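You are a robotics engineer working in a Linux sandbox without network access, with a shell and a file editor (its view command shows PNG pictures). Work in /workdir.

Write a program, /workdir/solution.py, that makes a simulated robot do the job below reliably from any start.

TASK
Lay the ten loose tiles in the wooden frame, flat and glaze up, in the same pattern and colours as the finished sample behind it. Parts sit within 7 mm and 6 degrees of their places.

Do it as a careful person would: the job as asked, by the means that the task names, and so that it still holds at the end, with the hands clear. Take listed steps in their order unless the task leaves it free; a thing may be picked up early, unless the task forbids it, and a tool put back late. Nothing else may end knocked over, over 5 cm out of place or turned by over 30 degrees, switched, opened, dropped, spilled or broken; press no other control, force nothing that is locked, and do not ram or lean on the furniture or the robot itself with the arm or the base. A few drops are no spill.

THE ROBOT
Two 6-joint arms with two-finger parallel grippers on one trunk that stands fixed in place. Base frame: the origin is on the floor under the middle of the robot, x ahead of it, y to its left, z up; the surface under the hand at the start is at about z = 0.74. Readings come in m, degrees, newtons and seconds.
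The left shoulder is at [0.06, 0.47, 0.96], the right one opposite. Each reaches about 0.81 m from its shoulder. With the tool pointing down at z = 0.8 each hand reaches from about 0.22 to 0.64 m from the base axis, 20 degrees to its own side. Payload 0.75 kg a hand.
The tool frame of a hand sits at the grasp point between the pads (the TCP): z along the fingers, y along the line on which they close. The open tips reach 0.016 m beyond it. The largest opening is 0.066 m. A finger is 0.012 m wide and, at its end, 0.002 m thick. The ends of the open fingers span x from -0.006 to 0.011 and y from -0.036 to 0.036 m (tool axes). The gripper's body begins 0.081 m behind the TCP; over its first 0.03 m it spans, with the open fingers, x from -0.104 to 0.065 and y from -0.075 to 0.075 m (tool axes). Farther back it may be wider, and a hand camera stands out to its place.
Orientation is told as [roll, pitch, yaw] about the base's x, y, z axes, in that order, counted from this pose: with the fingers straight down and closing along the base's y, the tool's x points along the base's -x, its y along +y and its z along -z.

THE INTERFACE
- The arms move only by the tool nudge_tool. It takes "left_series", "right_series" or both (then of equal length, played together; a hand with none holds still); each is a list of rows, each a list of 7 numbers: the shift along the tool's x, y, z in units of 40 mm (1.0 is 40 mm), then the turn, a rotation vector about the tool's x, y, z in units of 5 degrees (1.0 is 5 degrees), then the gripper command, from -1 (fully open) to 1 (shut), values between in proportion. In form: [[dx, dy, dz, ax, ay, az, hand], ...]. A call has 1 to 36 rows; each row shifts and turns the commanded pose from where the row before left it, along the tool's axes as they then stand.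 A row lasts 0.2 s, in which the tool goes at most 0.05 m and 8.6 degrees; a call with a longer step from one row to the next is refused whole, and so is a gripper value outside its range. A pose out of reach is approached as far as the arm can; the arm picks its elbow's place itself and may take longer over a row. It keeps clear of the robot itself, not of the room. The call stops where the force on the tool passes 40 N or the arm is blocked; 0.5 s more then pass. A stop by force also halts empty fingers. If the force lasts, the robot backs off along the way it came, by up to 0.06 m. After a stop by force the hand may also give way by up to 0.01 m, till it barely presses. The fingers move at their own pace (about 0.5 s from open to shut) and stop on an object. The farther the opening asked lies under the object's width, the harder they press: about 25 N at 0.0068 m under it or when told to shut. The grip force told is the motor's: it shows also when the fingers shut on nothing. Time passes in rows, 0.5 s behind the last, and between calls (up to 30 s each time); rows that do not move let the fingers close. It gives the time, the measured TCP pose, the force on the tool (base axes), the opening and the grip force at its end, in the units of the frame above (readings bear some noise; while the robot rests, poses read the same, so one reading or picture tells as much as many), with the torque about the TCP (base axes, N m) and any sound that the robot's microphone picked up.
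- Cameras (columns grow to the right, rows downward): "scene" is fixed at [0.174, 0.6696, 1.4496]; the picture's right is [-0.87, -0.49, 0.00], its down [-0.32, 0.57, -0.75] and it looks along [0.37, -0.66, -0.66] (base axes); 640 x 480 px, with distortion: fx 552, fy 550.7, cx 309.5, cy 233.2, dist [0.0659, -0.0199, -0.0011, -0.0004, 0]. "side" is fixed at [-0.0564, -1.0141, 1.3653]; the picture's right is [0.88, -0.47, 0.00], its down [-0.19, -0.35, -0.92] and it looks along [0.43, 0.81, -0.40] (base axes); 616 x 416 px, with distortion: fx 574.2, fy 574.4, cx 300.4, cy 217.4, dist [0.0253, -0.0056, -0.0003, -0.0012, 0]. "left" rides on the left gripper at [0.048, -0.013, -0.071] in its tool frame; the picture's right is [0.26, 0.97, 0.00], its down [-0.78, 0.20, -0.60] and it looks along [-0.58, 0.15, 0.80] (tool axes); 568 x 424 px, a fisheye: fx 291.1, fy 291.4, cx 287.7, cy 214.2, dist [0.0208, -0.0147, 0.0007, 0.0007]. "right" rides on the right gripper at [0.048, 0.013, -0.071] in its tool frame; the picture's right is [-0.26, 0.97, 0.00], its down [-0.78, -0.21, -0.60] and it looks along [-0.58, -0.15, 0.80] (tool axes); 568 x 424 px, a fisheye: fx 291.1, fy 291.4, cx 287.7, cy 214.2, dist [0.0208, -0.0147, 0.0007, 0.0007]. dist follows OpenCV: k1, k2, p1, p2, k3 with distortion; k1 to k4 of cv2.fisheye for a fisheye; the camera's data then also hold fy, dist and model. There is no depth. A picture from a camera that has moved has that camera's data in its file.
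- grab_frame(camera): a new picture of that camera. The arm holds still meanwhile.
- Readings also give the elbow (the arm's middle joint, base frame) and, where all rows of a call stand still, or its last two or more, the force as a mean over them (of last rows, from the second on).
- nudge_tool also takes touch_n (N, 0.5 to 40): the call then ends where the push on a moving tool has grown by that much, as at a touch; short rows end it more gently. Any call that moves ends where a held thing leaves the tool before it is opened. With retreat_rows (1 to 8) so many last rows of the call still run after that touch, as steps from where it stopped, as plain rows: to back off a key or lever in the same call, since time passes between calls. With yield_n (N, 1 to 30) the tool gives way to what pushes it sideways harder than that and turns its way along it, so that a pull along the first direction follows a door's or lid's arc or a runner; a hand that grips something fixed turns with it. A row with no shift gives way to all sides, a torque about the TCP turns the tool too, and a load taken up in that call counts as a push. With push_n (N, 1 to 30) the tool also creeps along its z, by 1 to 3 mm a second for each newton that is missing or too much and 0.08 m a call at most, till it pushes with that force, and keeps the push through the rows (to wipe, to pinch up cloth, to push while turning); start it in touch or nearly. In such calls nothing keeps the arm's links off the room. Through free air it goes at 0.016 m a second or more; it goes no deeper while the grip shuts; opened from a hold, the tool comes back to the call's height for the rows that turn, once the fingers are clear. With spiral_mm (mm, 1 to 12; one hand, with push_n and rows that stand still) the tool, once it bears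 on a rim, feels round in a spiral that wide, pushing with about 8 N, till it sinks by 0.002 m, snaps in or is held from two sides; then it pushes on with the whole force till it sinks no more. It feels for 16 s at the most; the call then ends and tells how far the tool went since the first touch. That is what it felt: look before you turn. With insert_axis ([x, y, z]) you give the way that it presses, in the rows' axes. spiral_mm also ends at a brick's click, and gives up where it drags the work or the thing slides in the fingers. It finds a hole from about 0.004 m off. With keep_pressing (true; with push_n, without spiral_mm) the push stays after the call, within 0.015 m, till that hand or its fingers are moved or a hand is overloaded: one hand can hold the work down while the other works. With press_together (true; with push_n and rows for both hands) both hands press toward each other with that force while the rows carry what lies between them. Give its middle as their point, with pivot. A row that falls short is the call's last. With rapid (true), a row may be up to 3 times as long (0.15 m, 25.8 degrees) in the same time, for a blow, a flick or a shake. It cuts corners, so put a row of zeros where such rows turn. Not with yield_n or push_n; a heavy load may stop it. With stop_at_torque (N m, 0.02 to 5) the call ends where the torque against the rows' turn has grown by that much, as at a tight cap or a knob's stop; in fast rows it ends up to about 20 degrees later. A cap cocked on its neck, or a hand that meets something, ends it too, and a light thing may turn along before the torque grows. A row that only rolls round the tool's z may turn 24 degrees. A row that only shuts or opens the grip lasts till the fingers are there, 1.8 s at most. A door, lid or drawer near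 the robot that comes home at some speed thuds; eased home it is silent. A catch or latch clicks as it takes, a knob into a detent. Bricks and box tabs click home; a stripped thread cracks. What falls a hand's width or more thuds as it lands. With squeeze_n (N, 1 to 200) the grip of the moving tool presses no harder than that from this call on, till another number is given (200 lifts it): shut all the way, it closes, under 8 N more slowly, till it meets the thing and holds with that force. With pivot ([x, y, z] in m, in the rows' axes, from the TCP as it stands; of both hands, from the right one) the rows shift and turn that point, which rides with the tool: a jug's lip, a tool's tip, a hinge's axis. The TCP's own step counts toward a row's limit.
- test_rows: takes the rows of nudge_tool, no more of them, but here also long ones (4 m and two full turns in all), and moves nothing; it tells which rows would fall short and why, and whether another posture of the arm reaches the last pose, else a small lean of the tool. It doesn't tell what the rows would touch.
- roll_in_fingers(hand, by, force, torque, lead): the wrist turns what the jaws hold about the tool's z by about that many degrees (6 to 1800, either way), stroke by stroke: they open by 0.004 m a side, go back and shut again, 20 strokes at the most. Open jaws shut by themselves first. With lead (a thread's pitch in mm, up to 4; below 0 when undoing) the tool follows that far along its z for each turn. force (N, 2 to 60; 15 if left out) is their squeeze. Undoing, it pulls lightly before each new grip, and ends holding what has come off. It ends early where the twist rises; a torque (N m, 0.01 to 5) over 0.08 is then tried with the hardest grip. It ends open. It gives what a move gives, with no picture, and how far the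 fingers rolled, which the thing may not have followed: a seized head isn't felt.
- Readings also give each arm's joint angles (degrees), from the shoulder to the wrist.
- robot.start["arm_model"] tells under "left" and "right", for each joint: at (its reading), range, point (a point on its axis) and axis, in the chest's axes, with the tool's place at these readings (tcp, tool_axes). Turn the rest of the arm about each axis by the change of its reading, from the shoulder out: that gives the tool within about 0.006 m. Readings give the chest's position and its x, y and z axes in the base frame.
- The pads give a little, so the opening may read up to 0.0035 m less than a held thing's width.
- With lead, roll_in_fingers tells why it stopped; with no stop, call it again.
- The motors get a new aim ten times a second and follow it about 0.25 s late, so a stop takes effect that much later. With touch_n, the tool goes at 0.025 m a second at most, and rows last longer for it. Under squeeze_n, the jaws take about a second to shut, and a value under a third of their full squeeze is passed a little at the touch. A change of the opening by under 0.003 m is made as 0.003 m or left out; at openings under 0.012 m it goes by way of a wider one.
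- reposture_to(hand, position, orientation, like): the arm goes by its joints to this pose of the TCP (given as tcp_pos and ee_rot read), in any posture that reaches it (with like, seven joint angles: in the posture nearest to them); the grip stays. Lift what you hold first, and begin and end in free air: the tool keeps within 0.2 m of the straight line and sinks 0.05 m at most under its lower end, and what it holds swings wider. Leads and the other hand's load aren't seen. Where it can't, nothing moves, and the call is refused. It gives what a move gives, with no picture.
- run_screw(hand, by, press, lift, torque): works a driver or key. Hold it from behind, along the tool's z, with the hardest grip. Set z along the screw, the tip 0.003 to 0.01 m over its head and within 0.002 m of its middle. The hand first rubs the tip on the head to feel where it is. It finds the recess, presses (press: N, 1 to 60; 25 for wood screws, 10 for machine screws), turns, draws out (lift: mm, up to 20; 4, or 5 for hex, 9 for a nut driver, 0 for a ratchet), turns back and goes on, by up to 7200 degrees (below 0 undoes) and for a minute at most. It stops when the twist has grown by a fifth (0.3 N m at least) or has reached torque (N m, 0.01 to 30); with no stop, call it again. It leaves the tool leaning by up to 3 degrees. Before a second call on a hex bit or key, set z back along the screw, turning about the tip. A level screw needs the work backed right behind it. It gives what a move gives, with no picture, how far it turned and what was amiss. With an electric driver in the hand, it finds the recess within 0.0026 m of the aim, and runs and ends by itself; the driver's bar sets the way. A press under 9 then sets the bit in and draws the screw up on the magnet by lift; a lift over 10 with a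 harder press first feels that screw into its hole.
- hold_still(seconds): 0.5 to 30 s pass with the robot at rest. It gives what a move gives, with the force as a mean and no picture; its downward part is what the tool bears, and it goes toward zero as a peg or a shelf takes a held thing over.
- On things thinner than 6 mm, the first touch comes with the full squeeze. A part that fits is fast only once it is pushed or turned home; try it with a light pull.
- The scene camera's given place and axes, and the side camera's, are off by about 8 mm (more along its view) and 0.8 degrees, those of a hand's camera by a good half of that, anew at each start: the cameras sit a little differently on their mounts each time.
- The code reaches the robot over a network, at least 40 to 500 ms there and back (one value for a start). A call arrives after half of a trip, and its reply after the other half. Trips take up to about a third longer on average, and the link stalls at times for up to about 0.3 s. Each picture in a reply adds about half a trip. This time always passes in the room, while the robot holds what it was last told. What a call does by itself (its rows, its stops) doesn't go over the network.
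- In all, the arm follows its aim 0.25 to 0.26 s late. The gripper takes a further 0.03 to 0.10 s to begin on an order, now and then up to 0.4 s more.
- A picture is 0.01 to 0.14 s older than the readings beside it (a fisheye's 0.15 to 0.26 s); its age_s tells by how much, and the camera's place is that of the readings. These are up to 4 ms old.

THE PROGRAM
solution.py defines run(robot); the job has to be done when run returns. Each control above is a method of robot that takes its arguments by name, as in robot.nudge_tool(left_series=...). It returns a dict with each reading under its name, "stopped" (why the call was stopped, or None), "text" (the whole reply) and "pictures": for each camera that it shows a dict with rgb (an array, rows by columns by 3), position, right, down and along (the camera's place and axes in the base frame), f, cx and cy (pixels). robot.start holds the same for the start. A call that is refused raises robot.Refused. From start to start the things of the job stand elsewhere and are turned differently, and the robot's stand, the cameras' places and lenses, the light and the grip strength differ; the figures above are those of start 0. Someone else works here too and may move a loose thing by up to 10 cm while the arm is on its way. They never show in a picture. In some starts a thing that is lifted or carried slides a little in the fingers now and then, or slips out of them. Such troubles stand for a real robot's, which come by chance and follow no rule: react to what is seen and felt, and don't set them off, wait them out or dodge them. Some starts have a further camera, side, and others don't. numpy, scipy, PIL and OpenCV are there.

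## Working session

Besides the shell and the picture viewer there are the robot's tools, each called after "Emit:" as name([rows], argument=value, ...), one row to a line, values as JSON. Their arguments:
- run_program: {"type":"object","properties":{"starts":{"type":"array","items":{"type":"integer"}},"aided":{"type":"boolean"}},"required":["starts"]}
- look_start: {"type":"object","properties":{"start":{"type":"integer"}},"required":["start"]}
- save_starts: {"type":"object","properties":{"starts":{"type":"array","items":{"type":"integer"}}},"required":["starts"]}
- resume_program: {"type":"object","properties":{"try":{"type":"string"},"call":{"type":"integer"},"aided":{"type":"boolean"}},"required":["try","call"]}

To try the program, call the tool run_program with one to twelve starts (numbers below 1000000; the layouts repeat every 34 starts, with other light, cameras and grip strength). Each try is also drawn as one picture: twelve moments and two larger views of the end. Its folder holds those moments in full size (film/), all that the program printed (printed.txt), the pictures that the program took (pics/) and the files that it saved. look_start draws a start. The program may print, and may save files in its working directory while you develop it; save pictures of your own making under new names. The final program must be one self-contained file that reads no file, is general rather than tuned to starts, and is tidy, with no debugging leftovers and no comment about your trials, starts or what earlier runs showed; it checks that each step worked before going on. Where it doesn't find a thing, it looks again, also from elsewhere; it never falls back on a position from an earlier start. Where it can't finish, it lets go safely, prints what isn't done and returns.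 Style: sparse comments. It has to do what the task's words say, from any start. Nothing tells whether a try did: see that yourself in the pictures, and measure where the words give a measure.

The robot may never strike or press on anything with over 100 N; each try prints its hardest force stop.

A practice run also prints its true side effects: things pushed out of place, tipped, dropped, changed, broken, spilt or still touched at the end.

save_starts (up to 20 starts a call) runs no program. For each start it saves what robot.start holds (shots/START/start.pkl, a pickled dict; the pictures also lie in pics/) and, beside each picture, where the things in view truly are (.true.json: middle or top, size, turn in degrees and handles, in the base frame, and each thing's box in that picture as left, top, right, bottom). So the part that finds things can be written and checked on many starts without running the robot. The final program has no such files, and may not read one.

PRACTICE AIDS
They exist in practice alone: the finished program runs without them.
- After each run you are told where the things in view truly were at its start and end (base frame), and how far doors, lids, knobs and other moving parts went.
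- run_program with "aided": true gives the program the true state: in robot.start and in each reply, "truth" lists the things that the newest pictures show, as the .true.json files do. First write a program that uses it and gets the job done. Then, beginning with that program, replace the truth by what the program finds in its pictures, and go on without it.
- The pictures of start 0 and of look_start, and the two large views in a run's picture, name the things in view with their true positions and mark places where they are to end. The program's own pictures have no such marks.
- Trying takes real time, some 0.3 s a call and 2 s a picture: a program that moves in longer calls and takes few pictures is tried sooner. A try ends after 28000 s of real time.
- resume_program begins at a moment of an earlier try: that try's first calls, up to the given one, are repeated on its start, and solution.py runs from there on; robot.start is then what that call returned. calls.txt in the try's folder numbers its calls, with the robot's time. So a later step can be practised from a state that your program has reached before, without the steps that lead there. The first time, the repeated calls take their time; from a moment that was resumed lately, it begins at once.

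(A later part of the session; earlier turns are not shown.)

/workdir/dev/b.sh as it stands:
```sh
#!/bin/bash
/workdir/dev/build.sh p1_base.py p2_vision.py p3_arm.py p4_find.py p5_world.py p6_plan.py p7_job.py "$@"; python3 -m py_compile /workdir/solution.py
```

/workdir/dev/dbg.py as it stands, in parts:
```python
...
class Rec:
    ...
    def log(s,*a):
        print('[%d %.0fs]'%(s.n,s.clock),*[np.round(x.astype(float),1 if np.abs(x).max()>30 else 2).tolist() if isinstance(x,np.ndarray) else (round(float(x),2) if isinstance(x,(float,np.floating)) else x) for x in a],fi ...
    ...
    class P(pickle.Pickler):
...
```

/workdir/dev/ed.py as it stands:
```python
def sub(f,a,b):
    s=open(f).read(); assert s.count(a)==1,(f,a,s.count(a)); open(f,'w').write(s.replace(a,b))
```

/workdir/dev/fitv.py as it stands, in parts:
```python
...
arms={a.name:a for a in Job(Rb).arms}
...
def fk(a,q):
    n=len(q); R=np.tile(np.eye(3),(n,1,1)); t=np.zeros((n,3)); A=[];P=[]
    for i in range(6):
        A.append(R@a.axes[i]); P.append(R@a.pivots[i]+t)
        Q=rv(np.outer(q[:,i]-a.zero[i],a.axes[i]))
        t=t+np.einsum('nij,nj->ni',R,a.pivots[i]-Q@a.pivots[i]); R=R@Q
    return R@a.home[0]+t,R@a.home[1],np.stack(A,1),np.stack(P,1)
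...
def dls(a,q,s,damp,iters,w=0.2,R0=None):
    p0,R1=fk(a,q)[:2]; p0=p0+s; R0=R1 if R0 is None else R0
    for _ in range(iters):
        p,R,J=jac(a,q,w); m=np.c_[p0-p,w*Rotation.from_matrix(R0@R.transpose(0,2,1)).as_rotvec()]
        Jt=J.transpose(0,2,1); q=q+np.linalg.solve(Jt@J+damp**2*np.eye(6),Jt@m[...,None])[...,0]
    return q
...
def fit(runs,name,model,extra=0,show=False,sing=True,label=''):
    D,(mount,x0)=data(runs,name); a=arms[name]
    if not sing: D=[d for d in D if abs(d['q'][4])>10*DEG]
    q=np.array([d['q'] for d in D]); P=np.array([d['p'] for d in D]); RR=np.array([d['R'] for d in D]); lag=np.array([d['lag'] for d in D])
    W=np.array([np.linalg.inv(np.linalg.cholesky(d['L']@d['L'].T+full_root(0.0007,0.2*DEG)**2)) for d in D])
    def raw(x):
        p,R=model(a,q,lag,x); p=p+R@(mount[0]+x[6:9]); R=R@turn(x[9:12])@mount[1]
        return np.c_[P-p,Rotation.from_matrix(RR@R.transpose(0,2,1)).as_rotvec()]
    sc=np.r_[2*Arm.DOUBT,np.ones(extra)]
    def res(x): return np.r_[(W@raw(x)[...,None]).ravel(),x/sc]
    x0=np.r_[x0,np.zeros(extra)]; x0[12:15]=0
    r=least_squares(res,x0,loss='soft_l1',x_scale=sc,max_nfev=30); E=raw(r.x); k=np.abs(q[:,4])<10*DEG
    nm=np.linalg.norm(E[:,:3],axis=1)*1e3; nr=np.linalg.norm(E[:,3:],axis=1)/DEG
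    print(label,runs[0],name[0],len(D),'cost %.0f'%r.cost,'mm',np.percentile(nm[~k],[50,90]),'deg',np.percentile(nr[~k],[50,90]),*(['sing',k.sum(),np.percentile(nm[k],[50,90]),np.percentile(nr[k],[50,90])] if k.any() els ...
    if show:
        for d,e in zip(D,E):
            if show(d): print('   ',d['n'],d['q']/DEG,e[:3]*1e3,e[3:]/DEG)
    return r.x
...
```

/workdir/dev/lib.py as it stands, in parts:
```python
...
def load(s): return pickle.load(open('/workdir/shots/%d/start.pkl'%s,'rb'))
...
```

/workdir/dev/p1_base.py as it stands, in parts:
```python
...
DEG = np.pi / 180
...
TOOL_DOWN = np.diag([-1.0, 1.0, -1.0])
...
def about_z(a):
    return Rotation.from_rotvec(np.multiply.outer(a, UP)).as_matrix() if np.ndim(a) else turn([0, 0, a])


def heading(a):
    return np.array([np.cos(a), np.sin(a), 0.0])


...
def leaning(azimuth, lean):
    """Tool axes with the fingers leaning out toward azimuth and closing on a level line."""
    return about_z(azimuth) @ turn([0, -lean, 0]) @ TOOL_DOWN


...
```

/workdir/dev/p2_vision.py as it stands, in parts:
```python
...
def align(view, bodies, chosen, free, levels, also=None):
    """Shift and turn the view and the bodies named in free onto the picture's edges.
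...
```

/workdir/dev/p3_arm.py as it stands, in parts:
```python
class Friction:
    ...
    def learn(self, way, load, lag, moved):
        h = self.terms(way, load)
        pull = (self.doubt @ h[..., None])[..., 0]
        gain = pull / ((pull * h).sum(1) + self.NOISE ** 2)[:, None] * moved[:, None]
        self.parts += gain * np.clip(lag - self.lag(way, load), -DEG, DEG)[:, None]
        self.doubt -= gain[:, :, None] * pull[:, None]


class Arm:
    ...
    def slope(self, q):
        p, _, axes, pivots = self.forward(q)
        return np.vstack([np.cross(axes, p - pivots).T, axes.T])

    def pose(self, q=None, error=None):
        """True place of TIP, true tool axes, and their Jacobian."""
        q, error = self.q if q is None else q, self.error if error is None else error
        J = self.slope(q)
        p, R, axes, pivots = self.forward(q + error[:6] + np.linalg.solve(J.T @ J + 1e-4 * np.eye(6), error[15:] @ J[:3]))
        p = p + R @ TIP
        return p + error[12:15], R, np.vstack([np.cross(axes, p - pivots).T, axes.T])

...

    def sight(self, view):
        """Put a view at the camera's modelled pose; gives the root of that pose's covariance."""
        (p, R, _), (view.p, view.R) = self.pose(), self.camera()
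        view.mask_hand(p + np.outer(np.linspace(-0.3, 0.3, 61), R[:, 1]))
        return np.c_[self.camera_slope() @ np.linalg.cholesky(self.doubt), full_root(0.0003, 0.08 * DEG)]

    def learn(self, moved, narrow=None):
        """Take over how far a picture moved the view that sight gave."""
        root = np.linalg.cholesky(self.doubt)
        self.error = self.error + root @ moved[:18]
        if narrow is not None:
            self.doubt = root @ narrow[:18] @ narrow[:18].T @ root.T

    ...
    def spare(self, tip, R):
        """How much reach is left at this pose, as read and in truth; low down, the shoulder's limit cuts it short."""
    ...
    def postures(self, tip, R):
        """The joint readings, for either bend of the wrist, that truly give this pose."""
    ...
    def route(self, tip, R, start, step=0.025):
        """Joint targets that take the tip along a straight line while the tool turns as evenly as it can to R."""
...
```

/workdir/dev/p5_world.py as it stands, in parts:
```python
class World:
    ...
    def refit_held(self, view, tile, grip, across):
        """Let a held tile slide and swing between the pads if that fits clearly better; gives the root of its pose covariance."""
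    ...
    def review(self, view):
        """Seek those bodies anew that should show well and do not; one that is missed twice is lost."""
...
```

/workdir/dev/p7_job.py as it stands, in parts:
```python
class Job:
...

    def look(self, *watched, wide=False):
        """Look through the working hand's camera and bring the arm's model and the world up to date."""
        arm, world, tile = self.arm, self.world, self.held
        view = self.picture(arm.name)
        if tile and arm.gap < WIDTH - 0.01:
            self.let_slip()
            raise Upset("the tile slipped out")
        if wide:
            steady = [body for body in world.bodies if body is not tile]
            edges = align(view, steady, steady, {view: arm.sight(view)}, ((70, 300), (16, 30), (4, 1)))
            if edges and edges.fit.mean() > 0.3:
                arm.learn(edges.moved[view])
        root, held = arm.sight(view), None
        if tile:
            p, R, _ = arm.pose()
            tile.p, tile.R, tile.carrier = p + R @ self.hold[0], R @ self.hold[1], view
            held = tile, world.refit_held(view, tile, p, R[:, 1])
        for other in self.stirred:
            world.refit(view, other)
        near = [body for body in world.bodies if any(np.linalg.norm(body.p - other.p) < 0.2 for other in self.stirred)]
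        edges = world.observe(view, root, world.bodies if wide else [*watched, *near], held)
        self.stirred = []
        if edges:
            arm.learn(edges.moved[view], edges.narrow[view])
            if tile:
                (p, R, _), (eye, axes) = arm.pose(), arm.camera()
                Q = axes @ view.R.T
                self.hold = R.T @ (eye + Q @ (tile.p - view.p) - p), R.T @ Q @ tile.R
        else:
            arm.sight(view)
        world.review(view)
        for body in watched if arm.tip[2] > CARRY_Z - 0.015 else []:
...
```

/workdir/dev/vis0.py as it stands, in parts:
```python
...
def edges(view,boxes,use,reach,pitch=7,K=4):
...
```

```bash
cd /workdir/dev && cat > tmp_e.py <<'E'
from lib import *
import time
class Rb: start=load(0)
a=Job(Rb).arms[1]
S=a.slope(a.postures(a.shoulder+[0.45,0,-0.17],TOOL_DOWN)[0])[:3]
for o in([0,0,0,0,0,0],[0,0,0,1,5.3,-1],[-2,0,0,7,-5,0]):
    rng=np.random.default_rng(0)
    o=np.array(o)*DEG; a.error=np.r_[o,np.zeros(9),-S@o]; out=[]
    def goal():
        while True:
            p=np.array([rng.uniform(0.45,0.68),rng.uniform(-0.38,0.05),0.803]); R=leaning(rng.choice([0,90,40,20])*DEG+rng.normal()*5*DEG,rng.uniform(23,50)*DEG)
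            if a.spare(p,R)>0.005 and (P:=a.postures(p,R)): return p,R,P[0]
    p,R,q=goal()
    for k in range(120):
        p1,R1,_=goal(); path=np.array([q]+a.route(p1,R1,q)); 
        fine=np.concatenate([np.linspace(u,v,5) for u,v in zip(path,path[1:])]); z=np.array([a.pose(x)[0][2] for x in fine])
        out.append((np.abs(np.diff(path,axis=0)).max()/DEG,np.abs(np.diff(path,axis=0)).sum(0).max()/DEG,(0.803-z.min())*1e3,np.abs(path[:,4]).min()/DEG)); q=path[-1]
    out=np.array(out); print(o/DEG,'step',np.percentile(out[:,0],[50,90,99,100]),'total',np.percentile(out[:,1],[50,90,100]),'dip',np.percentile(out[:,2],[90,100]),'near sing',(out[:,3]<3).mean())
E
python3 tmp_e.py; cat > tmp_v.py <<'E'
from fitv import *
def D(a,q,lag,x): return fk(a,dls(a,q,x[12:15],0.01,1,1.0)+x[:6])[:2]
x=fit(['024_start93'],'right',D,0); a=arms['right']
for q in([50.8,68.3,38.3,132.9,-56.1,-105.7],[44.5,67.6,38.6,-47.3,42.2,69.4],[8.5,65.5,39.9,43.5,61.6,-90],[6.5,65.2,38.9,49.2,64.6,-94.9]):
    print((dls(a,np.array([q])*DEG,x[12:15],0.01,1,1.0)+x[:6])/DEG)
E
python3 tmp_v.py
```

```text
[0. 0. 0. 0. 0. 0.] step [ 7.93  9.41 12.18 12.22] total [ 74.2  132.88 179.63] dip [0.2  0.36] near sing 0.23333333333333334
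[ 0.   0.   0.   1.   5.3 -1. ] step [ 7.98 10.42 19.46 20.71] total [ 72.63 144.41 183.06] dip [3.11 7.01] near sing 0.2
[-2.  0.  0.  7. -5.  0.] step [ 7.95 11.7  15.01 19.83] total [ 65.55 130.9  170.79] dip [0.34 2.91] near sing 0.14166666666666666Traceback (most recent call last):
  File "/workdir/dev/tmp_v.py", line 3, in <module>
    x=fit(['024_start93'],'right',D,0); a=arms['right']
  File "/workdir/dev/fitv.py", line 50, in fit
    r=least_squares(res,x0,loss='soft_l1',x_scale=sc,max_nfev=30); E=raw(r.x); k=np.abs(q[:,4])<10*DEG
    return func(*args, **kwargs)
    x_scale = check_x_scale(x_scale, x0, method)
    raise ValueError("Inconsistent shapes between `x_scale` and `x0`.")
ValueError: Inconsistent shapes between `x_scale` and `x0`.
```

```bash
cd /workdir/dev && sed -i 's/2\*Arm.DOUBT,/2*Arm.DOUBT[:15],/; s/x0=np.r_\[x0,np.zeros(extra)\]/x0=np.r_[x0[:15],np.zeros(extra)]/' fitv.py && python3 tmp_v.py; python3 - <<'E'
import glob,re,collections
# NOFITs in earlier runs other than layout 25
for f in sorted(glob.glob('/workdir/runs/02[024]_start*/log.txt')):
    if int(f.split('start')[1].split('/')[0])%34==25: continue
    for l in open(f):
        if 'NOFIT' in l: print(f.split('/')[3],l.strip()[:170])
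E
```

```text
 024_start93 r 66 cost 205 mm [1.04 2.15] deg [0.27 0.61] sing 28 [1.12 3.27] [0.18 1.24] o [ 0.05 -0.14  0.15  1.03  5.26 -1.13] s [19.7  -4.12 -1.1 ] []
[[  49.11   71.82   31.19  135.97  -52.07 -111.38]]
[[ 42.92  71.79  30.13 -42.08  49.22  62.01]]
[[  7.87  72.38  26.03  42.    72.39 -86.19]]
[[  5.94  72.42  24.4   47.65  75.07 -90.34]]
```

```bash
cd /workdir/dev && python3 - <<'E'
from ed import sub
f='p7_job.py'
sub(f,'''    def look(self, *watched, wide=False):
        """Look through the working hand's camera and bring the arm's model and the world up to date."""
''','''    def sight(self, view):
        """Put the working hand's view, and with it any held tile, where the arm's model has them."""
        if self.held:
            p, R, _ = self.arm.pose()
            self.held.p, self.held.R, self.held.carrier = p + R @ self.hold[0], R @ self.hold[1], view
        return self.arm.sight(view)

    def look(self, *watched, wide=False):
        """Look through the working hand's camera and bring the arm's model and the world up to date."""
''')
sub(f,'''            edges = align(view, steady, steady, {view: arm.sight(view)}, ((70, 300), (16, 30), (4, 1)))
            if edges and edges.fit.mean() > 0.3:
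                arm.learn(edges.moved[view])
        root, held = arm.sight(view), None
        if tile:
            p, R, _ = arm.pose()
            tile.p, tile.R, tile.carrier = p + R @ self.hold[0], R @ self.hold[1], view
            held = tile, world.refit_held(view, tile, p, R[:, 1])
''','''            edges = align(view, world.bodies, steady, {view: self.sight(view)}, ((70, 300), (16, 30), (4, 1)))
            if edges and edges.fit.mean() > (0.5 if self.plan else 0.3):
                arm.learn(edges.moved[view])
        root, held = self.sight(view), None
        if tile:
            held = tile, world.refit_held(view, tile, arm.tip, arm.pose()[1][:, 1])
''')
sub(f,'''        self.stirred = []
        if edges:
            arm.learn(''','''        if not (edges or wide):
            arm.doubt = arm.doubt + np.diag(10 * arm.PLAY) ** 2
            return self.look(*watched, wide=True)
        self.stirred = []
        if edges:
            arm.learn(''')
sub(f,'''        else:
            arm.sight(view)
        world.review(view)''','''        else:
            self.sight(view)
        world.review(view)''')
E
cat > o_move.py <<'E'
_adv = Job.advance
def advance(j, slot):
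    j.count = getattr(j, 'count', 0) + 1
    w = j.world; rng = np.random.default_rng(j.count + int(abs(w.frame.p[1]) * 1e5))
    if j.count in (3, 9, 15):
        for a in j.arms: a.error = a.error + np.r_[rng.normal(size=6) * [0.5, 0.15, 0.15, 1.2, 1.2, 1.2] * DEG, np.zeros(12)]
        j.robot.log('PERTURB arms')
    if j.count in (6, 12):
        d = heading(rng.uniform(0, 6.3)) * (0.02 if j.count == 6 else 0.05); Q = about_z(rng.normal() * 2 * DEG); c = w.frame.p
        for b in [w.frame] + [t for t in w.tiles if t.carrier is w.frame]: b.p, b.R = c + d + Q @ (b.p - c), Q @ b.R
        j.robot.log('PERTURB frame', d * 1e3)
    _adv(j, slot)
Job.advance = advance
E
./b.sh h1.py o.py && cat b.sh
```

```text
#!/bin/bash
/workdir/dev/build.sh p1_base.py p2_vision.py p3_arm.py p4_find.py p5_world.py p6_plan.py p7_job.py "$@"; python3 -m py_compile /workdir/solution.py
```

Emit:
run_program(starts=[93,59,127,161,116,95], aided=true)

```text
start 93: the program ran to its end; ended at 827 s after 526 calls; force stops 0; side effects: none; picture: runs/025_start93/film.png
truly, at the start (base frame, m): oblong tile middle [0.515, 0.245, 0.757], turned -87.0 degrees; square tile middle [0.55, 0.36, 0.757], turned -85.0 degrees; oblong tile middle [0.583, -0.192, 0.757], turned -90.0 degrees; oblong tile middle [0.685, 0.245, 0.757], turned -93.0 degrees; oblong tile middle [0.685, -0.225, 0.757], turned -88.0 degrees; oblong tile middle [0.515, -0.225, 0.757], turned -86.0 degrees; oblong tile middle [0.6, 0.245, 0.757], turned -91.0 degrees; square tile middle [0.645, 0.36, 0.757], turned -94.0 degrees; square tile middle [0.645, -0.34, 0.757], turned -87.0 degrees; square tile middle [0.54, -0.327, 0.757], turned 161.0 degrees; wooden frame middle [0.595, 0.01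, 0.761], turned -90.0 degrees; tile kit board middle [0.605, 0.01, 0.746], turned -90.0 degrees
truly, at the end (base frame, m): oblong tile middle [0.518, 0.063, 0.769], turned -89.0 degrees; square tile middle [0.518, -0.014, 0.769], turned -90.0 degrees; oblong tile middle [0.647, 0.037, 0.769], turned -179.0 degrees; oblong tile middle [0.599, 0.088, 0.769], turned 0.0 degrees; oblong tile middle [0.622, -0.042, 0.769], turned -89.0 degrees; oblong tile middle [0.544, -0.067, 0.769], turned -1.0 degrees; oblong tile middle [0.571, 0.012, 0.769], turned -89.0 degrees; square tile middle [0.674, 0.088, 0.769], turned -90.0 degrees; square tile middle [0.672, -0.016, 0.769], turned -89.0 degrees; square tile middle [0.674, -0.067, 0.769], turned 180.0 degrees
All tiles are laid.
calls 526 clock 826.8

start 59: the program ran to its end; ended at 822 s after 562 calls; force stops 0; side effects: none; picture: runs/025_start59/film.png
truly, at the start (base frame, m): oblong tile middle [0.515, 0.245, 0.757], turned -87.0 degrees; square tile middle [0.55, 0.36, 0.757], turned -85.0 degrees; oblong tile middle [0.583, -0.192, 0.757], turned -90.0 degrees; oblong tile middle [0.685, 0.245, 0.757], turned -93.0 degrees; oblong tile middle [0.685, -0.225, 0.757], turned -88.0 degrees; oblong tile middle [0.515, -0.225, 0.757], turned -86.0 degrees; oblong tile middle [0.6, 0.245, 0.757], turned -91.0 degrees; square tile middle [0.645, 0.36, 0.757], turned -94.0 degrees; square tile middle [0.645, -0.34, 0.757], turned -87.0 degrees; square tile middle [0.54, -0.327, 0.757], turned 161.0 degrees; tile backer board middle [0.0, -0.95, 0.83], turned 90.0 degrees
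truly, at the end (base frame, m): oblong tile middle [0.518, 0.063, 0.769], turned -90.0 degrees; square tile middle [0.517, -0.013, 0.769], turned -90.0 degrees; oblong tile middle [0.647, 0.037, 0.769], turned 1.0 degrees; oblong tile middle [0.598, 0.089, 0.769], turned 0.0 degrees; oblong tile middle [0.623, -0.042, 0.769], turned -90.0 degrees; oblong tile middle [0.543, -0.068, 0.769], turned 0.0 degrees; oblong tile middle [0.572, 0.012, 0.769], turned -88.0 degrees; square tile middle [0.674, 0.088, 0.769], turned -90.0 degrees; square tile middle [0.674, -0.015, 0.769], turned -90.0 degrees; square tile middle [0.674, -0.067, 0.769], turned 180.0 degrees
All tiles are laid.
calls 562 clock 821.6

start 127: the program ran to its end; ended at 851 s after 605 calls; force stops 0; side effects: none; picture: runs/025_start127/film.png
truly, at the start (base frame, m): oblong tile middle [0.515, 0.245, 0.757], turned -87.0 degrees; square tile middle [0.55, 0.36, 0.757], turned -85.0 degrees; oblong tile middle [0.583, -0.192, 0.757], turned -90.0 degrees; oblong tile middle [0.685, 0.245, 0.757], turned -93.0 degrees; oblong tile middle [0.685, -0.225, 0.757], turned -88.0 degrees; oblong tile middle [0.515, -0.225, 0.757], turned -86.0 degrees; oblong tile middle [0.6, 0.245, 0.757], turned -91.0 degrees; square tile middle [0.645, 0.36, 0.757], turned -94.0 degrees; square tile middle [0.645, -0.34, 0.757], turned -87.0 degrees; square tile middle [0.54, -0.327, 0.757], turned 161.0 degrees; wooden frame middle [0.595, 0.01, 0.761], turned -90.0 degrees; tile kit board middle [0.605, 0.01, 0.746], turned -90.0 degrees
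truly, at the end (base frame, m): oblong tile middle [0.518, 0.063, 0.769], turned -90.0 degrees; square tile middle [0.518, -0.014, 0.769], turned -89.0 degrees; oblong tile middle [0.649, 0.038, 0.769], turned 180.0 degrees; oblong tile middle [0.599, 0.088, 0.769], turned 0.0 degrees; oblong tile middle [0.625, -0.039, 0.769], turned -90.0 degrees; oblong tile middle [0.543, -0.067, 0.769], turned 180.0 degrees; oblong tile middle [0.572, 0.012, 0.769], turned -91.0 degrees; square tile middle [0.675, 0.088, 0.769], turned -90.0 degrees; square tile middle [0.675, -0.014, 0.769], turned -90.0 degrees; square tile middle [0.675, -0.064, 0.769], turned 180.0 degrees
All tiles are laid.
calls 605 clock 850.5

start 161: the program ran to its end; ended at 828 s after 614 calls; force stops 0; side effects: none; picture: runs/025_start161/film.png
truly, at the start (base frame, m): oblong tile middle [0.515, 0.245, 0.757], turned -87.0 degrees; square tile middle [0.55, 0.36, 0.757], turned -85.0 degrees; oblong tile middle [0.583, -0.192, 0.757], turned -90.0 degrees; oblong tile middle [0.685, 0.245, 0.757], turned -93.0 degrees; oblong tile middle [0.685, -0.225, 0.757], turned -88.0 degrees; oblong tile middle [0.515, -0.225, 0.757], turned -86.0 degrees; oblong tile middle [0.6, 0.245, 0.757], turned -91.0 degrees; square tile middle [0.645, 0.36, 0.757], turned -94.0 degrees; square tile middle [0.645, -0.34, 0.757], turned -87.0 degrees; square tile middle [0.54, -0.327, 0.757], turned 161.0 degrees; wooden frame middle [0.595, 0.01, 0.761], turned -90.0 degrees; tile kit board middle [0.605, 0.01, 0.746], turned -90.0 degrees
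truly, at the end (base frame, m): oblong tile middle [0.519, 0.062, 0.769], turned -90.0 degrees; square tile middle [0.517, -0.014, 0.769], turned -90.0 degrees; oblong tile middle [0.648, 0.038, 0.769], turned -179.0 degrees; oblong tile middle [0.598, 0.089, 0.769], turned 0.0 degrees; oblong tile middle [0.624, -0.041, 0.769], turned -91.0 degrees; oblong tile middle [0.544, -0.067, 0.769], turned 0.0 degrees; oblong tile middle [0.573, 0.013, 0.769], turned -89.0 degrees; square tile middle [0.674, 0.089, 0.769], turned -89.0 degrees; square tile middle [0.674, -0.013, 0.769], turned -91.0 degrees; square tile middle [0.675, -0.065, 0.769], turned -180.0 degrees
All tiles are laid.
calls 614 clock 827.5

start 116: the program ran to its end; ended at 861 s after 634 calls; force stops 0; side effects: none; picture: runs/025_start116/film.png
truly, at the start (base frame, m): oblong tile middle [0.515, 0.245, 0.757], turned -87.0 degrees; square tile middle [0.55, 0.36, 0.757], turned -85.0 degrees; oblong tile middle [0.6, -0.225, 0.757], turned -92.0 degrees; oblong tile middle [0.685, 0.245, 0.757], turned -93.0 degrees; oblong tile middle [0.685, -0.225, 0.757], turned -88.0 degrees; oblong tile middle [0.506, -0.209, 0.757], turned 65.0 degrees; oblong tile middle [0.6, 0.245, 0.757], turned -91.0 degrees; square tile middle [0.639, 0.368, 0.757], turned -35.0 degrees; square tile middle [0.645, -0.34, 0.757], turned -87.0 degrees; square tile middle [0.55, -0.34, 0.757], turned -96.0 degrees; wooden frame middle [0.595, 0.01, 0.761], turned -90.0 degrees; tile kit board middle [0.605, 0.01, 0.746], turned -90.0 degrees
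truly, at the end (base frame, m): oblong tile middle [0.519, 0.063, 0.769], turned -91.0 degrees; square tile middle [0.52, -0.014, 0.769], turned -90.0 degrees; oblong tile middle [0.649, 0.039, 0.769], turned -179.0 degrees; oblong tile middle [0.599, 0.089, 0.769], turned 0.0 degrees; oblong tile middle [0.625, -0.042, 0.769], turned -90.0 degrees; oblong tile middle [0.546, -0.067, 0.769], turned 0.0 degrees; oblong tile middle [0.573, 0.012, 0.769], turned -89.0 degrees; square tile middle [0.674, 0.089, 0.769], turned 0.0 degrees; square tile middle [0.675, -0.015, 0.769], turned -90.0 degrees; square tile middle [0.675, -0.068, 0.769], turned -90.0 degrees
All tiles are laid.
calls 634 clock 861.0

start 95: the program ran to its end; ended at 546 s after 384 calls; force stops 0; side effects: none; picture: runs/025_start95/film.png
truly, at the start (base frame, m): oblong tile middle [0.465, 0.245, 0.757], turned -87.0 degrees; square tile middle [0.5, 0.36, 0.757], turned -85.0 degrees; oblong tile middle [0.55, -0.225, 0.757], turned -92.0 degrees; oblong tile middle [0.635, 0.245, 0.757], turned -93.0 degrees; oblong tile middle [0.635, -0.225, 0.757], turned -88.0 degrees; oblong tile middle [0.465, -0.225, 0.757], turned -86.0 degrees; oblong tile middle [0.55, 0.245, 0.757], turned -91.0 degrees; square tile middle [0.595, 0.36, 0.757], turned -94.0 degrees; square tile middle [0.604, -0.343, 0.757], turned -179.0 degrees; square tile middle [0.493, -0.327, 0.757], turned -165.0 degrees; wooden frame middle [0.545, 0.01, 0.761], turned -90.0 degrees; tile kit board middle [0.555, 0.01, 0.746], turned -90.0 degrees
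truly, at the end (base frame, m): oblong tile middle [0.468, 0.062, 0.769], turned -90.0 degrees; square tile middle [0.468, -0.015, 0.769], turned -90.0 degrees; oblong tile middle [0.598, 0.037, 0.769], turned 0.0 degrees; oblong tile middle [0.548, 0.088, 0.769], turned 1.0 degrees; oblong tile middle [0.572, -0.043, 0.769], turned -90.0 degrees; oblong tile middle [0.493, -0.068, 0.769], turned 0.0 degrees; oblong tile middle [0.521, 0.011, 0.769], turned -89.0 degrees; square tile middle [0.624, 0.088, 0.769], turned -90.0 degrees; square tile middle [0.624, -0.014, 0.769], turned 180.0 degrees; square tile middle [0.623, -0.067, 0.769], turned 180.0 degrees
All tiles are laid.
calls 384 clock 546.2
```

```bash
cd /workdir/dev && python3 ev.py 025 && for s in 93 161 116; do echo == $s; grep "PICK\|PUSH\|UPSET\|SEARCH\|STUCK\|misfit\|NOFIT" /workdir/runs/025_start$s/log.txt | sed 's/ fit[0-9./]*//; s/true+([^)]*)//' | cut -c1-130; done | head -150
```

```text
025_start59 pick 13 push 19 search 1 insp 1 nofit 6 frame ([0.595, 0.01], -90.0) {'the tile lies otherwise than': 2, 'the held thing left the tool': 1}
     worst 3.6 mm 2 deg tilt 0 dz 0 OK [562 822s] END cpu 82.05
025_start93 pick 12 push 18 search 0 insp 1 nofit 2 frame ([0.596, 0.01], -90.0) {'the fingers did not get down': 1, 'the tile lies otherwise than': 1}
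     worst 3.0 mm 1 deg tilt 0 dz 0 OK [526 827s] END cpu 72.93
025_start95 pick 11 push 4 search 0 insp 1 nofit 0 frame ([0.545, 0.01], -90.0) {}
     worst 3.0 mm 1 deg tilt 0 dz 0 OK [384 546s] END cpu 61.38
025_start116 pick 12 push 22 search 0 insp 1 nofit 0 frame ([0.596, 0.01], -90.0) {'the tile is not over its pla': 1}
     worst 3.6 mm 1 deg tilt 0 dz 0 OK [634 861s] END cpu 85.4
025_start127 pick 12 push 25 search 3 insp 1 nofit 16 frame ([0.596, 0.01], -90.0) {'the tile lies otherwise than': 4, 'something has moved': 2}
     worst 4.2 mm 1 deg tilt 0 dz 0 OK [605 850s] END cpu 87.66
025_start161 pick 14 push 20 search 1 insp 1 nofit 2 frame ([0.596, 0.01], -90.0) {'something has moved': 1, 'the grasp failed': 2}
     worst 4.2 mm 1 deg tilt 0 dz 0 OK [614 828s] END cpu 84.93
== 93
[18 51s] PICK left Y1#5(50.5,351.6,-7.0 y-3.5 t0.0)  az-3 lean47 cost 2.72 pt [-5.5, 0.0, 0.0] open 66.0
[43 94s]   misfit [18.32, 0.18]
[43 94s] PUSH left Y1#5(59.7,78.5,5.0 y0.2 t0.0)  az-32 lean47 cost 0.41 dir0 len20.0 at [-25.0, 0.0, 0.3]
[54 111s] PUSH left W2#1(90.5,236.8,-7.0 y86.6 t0.0)  az-14 lean37 cost 0.72 dir166 len23.0 at [39.0, -25.0, 0.3]
[66 129s] PUSH left W2#1(79.2,236.4,-7.0 y96.5 t0.0)  az-23 lean47 cost 0.26 dir6 len20.0 at [-39.0, 25.0, 0.3]
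[78 146s] PUSH left W2#1(89.9,235.7,-7.0 y105.5 t0.0)  az-14 lean37 cost 0.49 dir-164 len5.0 at [39.0, -25.0, 0.3]
[90 163s] PICK left W2#1(88.2,235.6,-7.0 y106.8 t0.0)  az-72 lean47 cost 0.89 pt [34.0, -0.0, 0.0] open 66.0
[114 198s]   misfit [0.72, 0.8]
[114 198s] PICK right W2#0(-12.3,-201.8,-7.0 y90.1 t0.0)  az90 lean47 cost 5.53 pt [-23.8, 0.0, 0.0] open 66.0
[136 237s]   misfit [91.2, 0.9]
[136 237s] PICK left W2#0(-31.5,-10.7,5.0 y0.9 t0.0)  az0 lean47 cost 3.08 pt [-34.0, 0.0, 0.0] open 66.0
[173 291s]   misfit [13.65, 0.89]
[173 291s] PUSH left W2#0(38.4,27.0,5.0 y0.9 t0.0)  az-38 lean47 cost 0.34 dir10 len14.0 at [-51.0, -3.0, 0.3]
[185 310s] PICK right B1#8(48.2,-351.5,-7.0 y2.5 t0.0)  az2 lean47 cost 6.13 pt [-11.0, 0.0, 0.0] open 66.0
[209 351s]   misfit [83.3, 0.2]
[209 351s] PUSH right B1#8(-5.3,-28.2,5.0 y-0.2 t0.0)  az41 lean47 cost 0.35 dir0 len23.0 at [-25.0, 0.0, 0.3]
[217 364s]   look r NOFIT tip [-41.3, -26.3, 4.8] B1#8(-4.4,-25.9,5.0 y0.4 t0.0) 
[217 364s]   look r NOFIT tip [-41.3, -26.3, 4.8] B1#8(-4.4,-25.9,5.0 y0.4 t0.0) 
[223 372s] PUSH right B1#8(4.0,-28.6,5.0 y-7.5 t0.0)  az41 lean47 cost 0.22 dir-7 len23.0 at [-25.0, -6.0, 0.3]
[235 390s] PUSH right B1#8(27.1,-30.7,5.0 y-2.6 t0.0)  az40 lean47 cost 0.4 dir-3 len23.0 at [-25.0, -3.0, 0.3]
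[248 407s] PUSH right B1#8(52.2,-30.4,5.0 y-2.6 t0.0)  az38 lean54 cost 0.86 dir17 len23.0 at [-25.0, -9.0, 0.3]
[257 417s] UPSET the fingers did not get down beside the tile
[259 420s] PUSH right B1#8(53.1,-30.2,5.0 y-3.0 t0.0)  az38 lean54 cost 0.87 dir17 len23.0 at [-25.0, -9.0, 0.3]
[271 437s] PICK right Y1#9(-58.3,-336.5,-7.0 y71.2 t0.0)  az-18 lean47 cost 3.17 pt [0.0, 11.0, 0.0] open 66.0
[294 470s]   misfit [26.82, 0.07]
[294 470s] PUSH right Y1#9(51.2,-78.8,5.0 y90.1 t0.0)  az35 lean47 cost 0.44 dir0 len23.0 at [0.0, 25.0, 0.3]
[306 489s] PUSH right Y1#9(73.1,-78.9,5.0 y90.1 t0.0)  az34 lean47 cost 0.36 dir9 len6.0 at [-3.0, 25.0, 0.3]
[316 502s] PUSH right G2#4(84.2,-234.8,-7.0 y91.2 t0.0)  az18 lean37 cost 0.63 dir-178 len23.0 at [-33.0, -25.0, 0.3]
[331 524s] PICK right G2#4(73.1,-237.2,-7.0 y79.2 t0.0)  az79 lean47 cost 3.58 pt [-34.0, 0.0, 0.0] open 66.0
[353 555s]   misfit [35.1, 0.0]
[353 555s] PUSH right G2#4(-9.1,-52.4,5.0 y90.0 t0.0)  az65 lean47 cost 0.3 dir0 len23.0 at [0.0, 25.0, 0.3]
[364 572s] PUSH right G2#4(16.0,-52.3,5.0 y86.9 t0.0)  az63 lean47 cost 0.22 dir-2 len10.0 at [-15.0, 25.0, 0.3]
[374 585s] PICK left G2#2(4.1,236.8,-7.0 y88.8 t0.0)  az-90 lean41 cost 0.81 pt [34.0, -0.0, 0.0] open 66.0
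[399 627s]   misfit [8.94, 0.07]
[399 627s] PUSH left G2#2(-34.3,3.4,5.0 y89.9 t0.0)  az-67 lean47 cost 0.29 dir-9 len10.0 at [3.0, 25.0, 0.3]
[409 641s] PUSH left W2#1(0.7,79.5,5.0 y-179.6 t0.0)  az-62 lean47 cost 0.23 dir0 len3.5 at [51.0, 0.0, 0.3]
[419 655s] PUSH left G2#2(-25.3,2.7,5.0 y91.1 t0.0)  az-66 lean47 cost 0.22 dir1 len2.8 at [6.34, 25.0, 0.3]
[430 669s] PICK left G2#7(-83.3,236.4,-7.0 y93.5 t0.0)  az-86 lean35 cost 0.01 pt [0.0, 0.0, 0.0] open 66.0
[456 706s]   misfit [2.32, 0.46]
[456 706s] PICK left B1#6(-46.8,352.9,-7.0 y5.0 t0.0)  az-84 lean41 cost 0.44 pt [0.0, 0.0, 0.0] open 66.0
[483 746s]   misfit [2.3, 0.62]
[483 746s] PICK right W2#3(-81.4,-236.2,-7.0 y93.8 t0.0)  az-86 lean29 cost 0.16 pt [0.0, 0.0, 0.0] open 66.0
[486 758s] UPSET the tile lies otherwise than thought
[488 760s] PICK right W2#3(-73.7,-303.2,-7.0 y93.9 t0.0)  az-85 lean29 cost 0.16 pt [0.0, 0.0, 0.0] open 66.0
[520 804s]   misfit [1.02, 0.63]
== 161
[18 48s] PICK left Y1#6(50.3,351.5,-7.0 y-4.0 t0.0)  az-2 lean47 cost 2.72 pt [-5.5, 0.0, 0.0] open 66.0
[21 61s] UPSET something has moved
[23 63s] SEARCH Y1#6(52.2,350.0,-7.0 y-3.0 t0.0)LOST 
[25 67s] PICK left Y1#6(138.2,372.9,-7.0 y-2.7 t0.0)  az-1 lean47 cost 2.74 pt [-11.0, 0.0, 0.0] open 66.0
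[57 106s]   misfit [12.78, 0.03]
[57 106s] PUSH left Y1#6(65.2,78.3,5.0 y0.0 t0.0)  az-33 lean47 cost 0.41 dir0 len14.0 at [-25.0, 0.0, 0.3]
[67 119s] PUSH left W2#2(91.2,236.2,-7.0 y86.4 t0.0)  az-15 lean37 cost 0.72 dir167 len23.0 at [42.0, -25.0, 0.3]
[79 135s] PUSH left W2#2(80.9,235.5,-7.0 y96.3 t0.0)  az-23 lean47 cost 0.25 dir7 len23.0 at [-36.0, 25.0, 0.3]
[91 150s] PUSH left W2#2(93.2,237.2,-7.0 y107.3 t0.0)  az-15 lean37 cost 0.5 dir-161 len4.0 at [39.0, -25.0, 0.3]
[103 164s] PICK left W2#2(92.8,237.4,-7.0 y108.0 t0.0)  az-70 lean47 cost 0.89 pt [34.0, -0.0, 0.0] open 66.0
[119 185s] UPSET the grasp failed
[121 187s] PUSH left W2#2(102.3,239.1,-7.0 y100.7 t0.0)  az-15 lean37 cost 0.82 dir-168 len17.0 at [30.0, -25.0, 0.3]
[134 204s] PUSH left W2#2(94.6,236.0,-7.0 y105.9 t0.0)  az-16 lean37 cost 0.53 dir-163 len8.0 at [30.0, -25.0, 0.3]
[146 217s] PUSH left W2#2(92.1,235.4,-7.0 y107.5 t0.0)  az-15 lean37 cost 0.46 dir-161 len3.0 at [36.0, -25.0, 0.3]
[157 229s] PICK left W2#2(91.7,235.4,-7.0 y107.8 t0.0)  az-71 lean47 cost 1.28 pt [34.0, -0.0, 0.0] open 66.0
[183 262s]   misfit [1.97, 0.95]
[183 262s] PICK right W2#0(-11.6,-202.0,-7.0 y90.2 t0.0)  az91 lean41 cost 5.46 pt [-23.8, 0.0, 0.0] open 66.0
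[215 308s]   misfit [91.3, 0.5]
[215 308s] PICK left W2#0(-32.2,-9.3,5.0 y-0.5 t0.0)  az0 lean47 cost 3.02 pt [-34.0, 0.0, 0.0] open 66.0
[250 353s]   misfit [9.64, 0.01]
[250 353s] PUSH left W2#0(42.4,26.3,5.0 y0.0 t0.0)  az-39 lean47 cost 0.34 dir11 len10.0 at [-51.0, -9.0, 0.3]
[261 368s] PICK right B1#3(49.4,-352.2,-7.0 y2.5 t0.0)  az3 lean47 cost 5.83 pt [-11.0, 0.0, 0.0] open 66.0
[284 404s]   misfit [81.9, 0.4]
[284 404s] PUSH right B1#3(-3.8,-30.0,5.0 y-0.4 t0.0)  az39 lean47 cost 0.34 dir0 len23.0 at [-25.0, -0.0, 0.3]
[295 422s] PUSH right B1#3(18.1,-32.2,5.0 y-3.6 t0.0)  az38 lean47 cost 0.33 dir7 len23.0 at [-25.0, -6.0, 0.3]
[307 436s] PUSH right B1#3(42.0,-27.2,5.0 y-3.1 t0.0)  az37 lean47 cost 0.53 dir7 len23.0 at [-25.0, -6.0, 0.3]
[317 448s] PUSH right B1#3(63.8,-22.6,5.0 y0.9 t0.0)  az37 lean54 cost 0.96 dir2 len14.0 at [-25.0, 3.0, 0.3]
[330 464s] PICK right Y1#7(-54.3,-338.7,-7.0 y71.5 t0.0)  az-18 lean47 cost 3.46 pt [0.0, 11.0, 0.0] open 66.0
[339 474s]   look r NOFIT tip [-64.2, -335.7, -7.4] Y1#7(-53.8,-339.3,-7.0 y71.5 t0.0) 
[339 474s]   look r NOFIT tip [-64.2, -335.7, -7.4] Y1#7(-53.8,-339.3,-7.0 y71.5 t0.0) 
[341 478s] UPSET the grasp failed
[344 479s] PICK right Y1#7(-59.7,-339.3,-7.0 y70.1 t0.0)  az-19 lean47 cost 3.56 pt [0.0, 11.0, 0.0] open 66.0
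[370 509s]   misfit [27.86, 0.76]
[370 509s] PUSH right Y1#7(50.1,-77.8,5.0 y89.2 t0.0)  az34 lean47 cost 0.43 dir0 len23.0 at [0.0, 25.0, 0.3]
[383 526s] PUSH right Y1#7(71.9,-78.1,5.0 y87.6 t0.0)  az32 lean47 cost 0.35 dir-2 len8.0 at [-6.0, 25.0, 0.3]
[393 537s] PUSH right G2#5(84.8,-235.9,-7.0 y91.3 t0.0)  az17 lean37 cost 0.71 dir-178 len23.0 at [-27.0, -25.0, 0.3]
[404 552s] PICK right G2#5(71.7,-235.8,-7.0 y79.2 t0.0)  az79 lean47 cost 3.67 pt [-34.0, 0.0, 0.0] open 66.0
[436 588s]   misfit [39.8, 0.2]
[436 588s] PUSH right G2#5(-13.8,-52.5,5.0 y89.8 t0.0)  az64 lean47 cost 0.3 dir0 len23.0 at [0.0, 25.0, 0.3]
[447 602s] PUSH right G2#5(9.7,-51.2,5.0 y86.1 t0.0)  az62 lean47 cost 0.25 dir-2 len17.0 at [-6.0, 25.0, 0.3]
[459 616s] PICK left G2#1(4.9,236.3,-7.0 y88.6 t0.0)  az-90 lean41 cost 0.81 pt [34.0, -0.0, 0.0] open 66.0
[491 659s]   misfit [4.55, 0.22]
[491 659s] PUSH left G2#1(-29.5,2.9,5.0 y90.2 t0.0)  az-67 lean47 cost 0.28 dir1 len6.5 at [6.79, 25.0, 0.3]
[502 672s] PUSH left W2#2(-1.6,79.8,5.0 y-179.9 t0.0)  az-62 lean47 cost 0.22 dir1 len4.5 at [51.0, -0.0, 0.3]
[514 686s] PICK left G2#9(-81.5,236.2,-7.0 y93.1 t0.0)  az-85 lean29 cost 0.01 pt [0.0, 0.0, 0.0] open 66.0
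[544 719s]   misfit [3.9, 0.3]
[544 719s] PUSH left G2#9(-77.5,54.2,8.2 y90.3 t4.1 PROP)  az-87 lean14 cost 0.07 dir-88 len9.5 at [50.7, 0.0, 0.3]
[555 731s] PICK left B1#8(-46.5,352.5,-7.0 y5.1 t0.0)  az-83 lean41 cost 0.46 pt [0.0, 0.0, 0.0] open 66.0
[580 764s]   misfit [2.43, 0.54]
[580 764s] PICK right W2#4(-82.6,-236.6,-7.0 y93.6 t0.0)  az-85 lean29 cost 0.16 pt [0.0, 0.0, 0.0] open 66.0
[608 805s]   misfit [1.11, 0.17]
== 116
[18 48s] PICK left Y1#9(43.8,359.7,-7.0 y55.2 t0.0)  az-34 lean47 cost 2.8 pt [0.0, 11.0, 0.0] open 66.0
[46 89s]   misfit [10.46, 0.05]
[46 89s] PUSH left Y1#9(67.6,76.6,5.0 y90.0 t0.0)  az-34 lean47 cost 0.46 dir9 len12.0 at [-6.0, 25.0, 0.3]
[57 106s] PUSH left W2#2(90.4,236.8,-7.0 y86.3 t0.0)  az-16 lean37 cost 0.74 dir166 len23.0 at [39.0, -25.0, 0.3]
[70 123s] PUSH left W2#2(80.2,236.0,-7.0 y96.2 t0.0)  az-24 lean47 cost 0.26 dir6 len23.0 at [-42.0, 25.0, 0.3]
[81 137s] PICK left W2#2(92.5,238.1,-7.0 y108.4 t0.0)  az-71 lean47 cost 0.89 pt [34.0, -0.0, 1.0] open 66.0
[112 176s]   misfit [2.12, 1.05]
[112 176s] PICK right W2#3(5.3,-235.2,-7.0 y88.2 t0.0)  az87 lean41 cost 5.55 pt [-23.8, 0.0, 0.0] open 66.0
[144 223s]   misfit [92.0, 0.4]
[144 223s] PICK left W2#3(-32.7,-9.8,5.0 y-0.4 t0.0)  az0 lean47 cost 3.04 pt [-34.0, 0.0, 0.0] open 66.0
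[170 261s]   misfit [12.63, 0.34]
[170 261s] PUSH left W2#3(39.4,26.0,5.0 y0.3 t0.0)  az-40 lean47 cost 0.35 dir10 len14.0 at [-51.0, -6.0, 0.3]
[180 275s] PICK right B1#1(49.2,-352.8,-7.0 y2.2 t0.0)  az2 lean47 cost 5.81 pt [-5.5, 0.0, 0.0] open 66.0
[208 317s]   misfit [87.6, 0.1]
[208 317s] PUSH right B1#1(-9.5,-29.3,5.0 y-0.1 t0.0)  az41 lean47 cost 0.35 dir0 len23.0 at [-25.0, 0.0, 0.3]
[219 332s] PUSH right B1#1(13.5,-31.4,5.0 y-6.3 t0.0)  az40 lean47 cost 0.3 dir-6 len23.0 at [-25.0, -6.0, 0.3]
[230 344s] PUSH right B1#1(37.6,-30.4,5.0 y-2.9 t0.0)  az38 lean47 cost 0.5 dir-3 len23.0 at [-25.0, -3.0, 0.3]
[242 358s] PUSH right B1#1(63.6,-30.9,5.0 y-2.7 t0.0)  az36 lean54 cost 0.88 dir17 len17.0 at [-25.0, -15.0, 0.3]
[254 372s] PICK right Y1#7(-48.2,-352.7,-7.0 y84.2 t0.0)  az-6 lean47 cost 3.43 pt [0.0, 11.0, 0.0] open 66.0
[278 403s]   misfit [28.89, 0.8]
[278 403s] PUSH right Y1#7(49.1,-78.4,5.0 y90.8 t0.0)  az35 lean47 cost 0.44 dir0 len23.0 at [0.0, 25.0, 0.3]
[288 419s] PUSH right Y1#7(72.9,-76.8,5.0 y90.5 t0.0)  az34 lean47 cost 0.43 dir-9 len6.0 at [6.0, 25.0, 0.3]
[299 431s] PUSH right W2#3(48.6,26.9,5.0 y2.3 t0.0)  az40 lean54 cost 0.96 dir92 len3.6 at [-23.73, -25.0, 0.3]
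[311 445s] PUSH right G2#4(85.7,-235.9,-7.0 y91.7 t0.0)  az18 lean37 cost 0.73 dir-158 len23.0 at [-27.0, -25.0, 0.3]
[325 463s] PUSH right G2#4(75.6,-240.7,-7.0 y82.9 t0.0)  az17 lean37 cost 0.45 dir172 len10.0 at [-33.0, -25.0, 0.3]
[336 476s] PUSH right G2#4(71.3,-239.5,-7.0 y79.8 t0.0)  az17 lean37 cost 0.38 dir169 len5.0 at [-33.0, -25.0, 0.3]
[347 489s] PUSH right G2#4(70.0,-238.8,-7.0 y79.0 t0.0)  az17 lean37 cost 0.35 dir168 len3.0 at [-36.0, -25.0, 0.3]
[356 499s] PUSH right G2#4(69.7,-238.8,-7.0 y78.8 t0.0)  az17 lean37 cost 0.36 dir168 len3.0 at [-33.0, -25.0, 0.3]
[367 512s] PICK right G2#4(69.3,-238.6,-7.0 y78.5 t0.0)  az78 lean47 cost 3.95 pt [-34.0, 0.0, 0.0] open 66.0
[390 541s] UPSET the tile is not over its place
[390 541s]   misfit [38.2, 0.1]
[413 565s]   misfit [35.6, 0.4]
[413 565s] PUSH right G2#4(-9.5,-54.3,5.0 y90.4 t0.0)  az64 lean47 cost 0.29 dir10 len23.0 at [-3.0, 25.0, 0.3]
[424 579s] PUSH right G2#4(14.8,-52.7,5.0 y88.2 t0.0)  az63 lean47 cost 0.28 dir-1 len12.0 at [-6.0, 25.0, 0.3]
[434 591s] PICK left G2#0(4.5,236.9,-7.0 y89.2 t0.0)  az-90 lean47 cost 0.93 pt [34.0, -0.0, 0.0] open 66.0
[474 644s]   misfit [2.14, 0.33]
[474 644s] PUSH left W2#2(-0.5,79.0,5.0 y-179.4 t0.0)  az-63 lean47 cost 0.3 dir0 len4.5 at [51.0, 0.0, 0.3]
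[484 656s] PUSH left G2#0(-27.7,3.3,5.0 y90.0 t0.0)  az-68 lean47 cost 0.22 dir0 len4.5 at [4.67, 25.0, 0.3]
[495 669s] PUSH left G2#0(-25.3,1.9,5.0 y91.1 t0.0)  az-67 lean47 cost 0.21 dir1 len2.9 at [8.61, 25.0, 0.3]
[506 681s] PICK left G2#8(-82.3,236.0,-7.0 y93.5 t0.0)  az-86 lean29 cost 0.01 pt [0.0, 0.0, 0.0] open 66.0
[533 716s]   misfit [3.89, 0.35]
[533 716s] PICK left G2#8(-76.8,53.9,8.2 y90.3 t4.2 PROP)  az-89 lean24 cost 1.23 pt [44.2, -0.0, 1.0] open 66.0
[565 751s]   misfit [3.41, 1.04]
[565 751s] PUSH left G2#8(-77.2,53.6,7.9 y89.0 t3.9 PROP)  az-87 lean14 cost 0.07 dir-91 len9.5 at [50.7, -0.0, 0.3]
[575 763s] PICK left B1#6(-46.6,353.3,-7.0 y5.3 t0.0)  az-84 lean41 cost 0.48 pt [0.0, 0.0, 0.0] open 66.0
[603 800s]   misfit [2.92, 0.13]
[603 800s] PICK right W2#5(-91.4,-220.3,-7.0 y65.4 t0.0)  az65 lean29 cost 0.12 pt [0.0, 0.0, 0.0] open 66.0
[628 839s]   misfit [1.13, 0.21]
```

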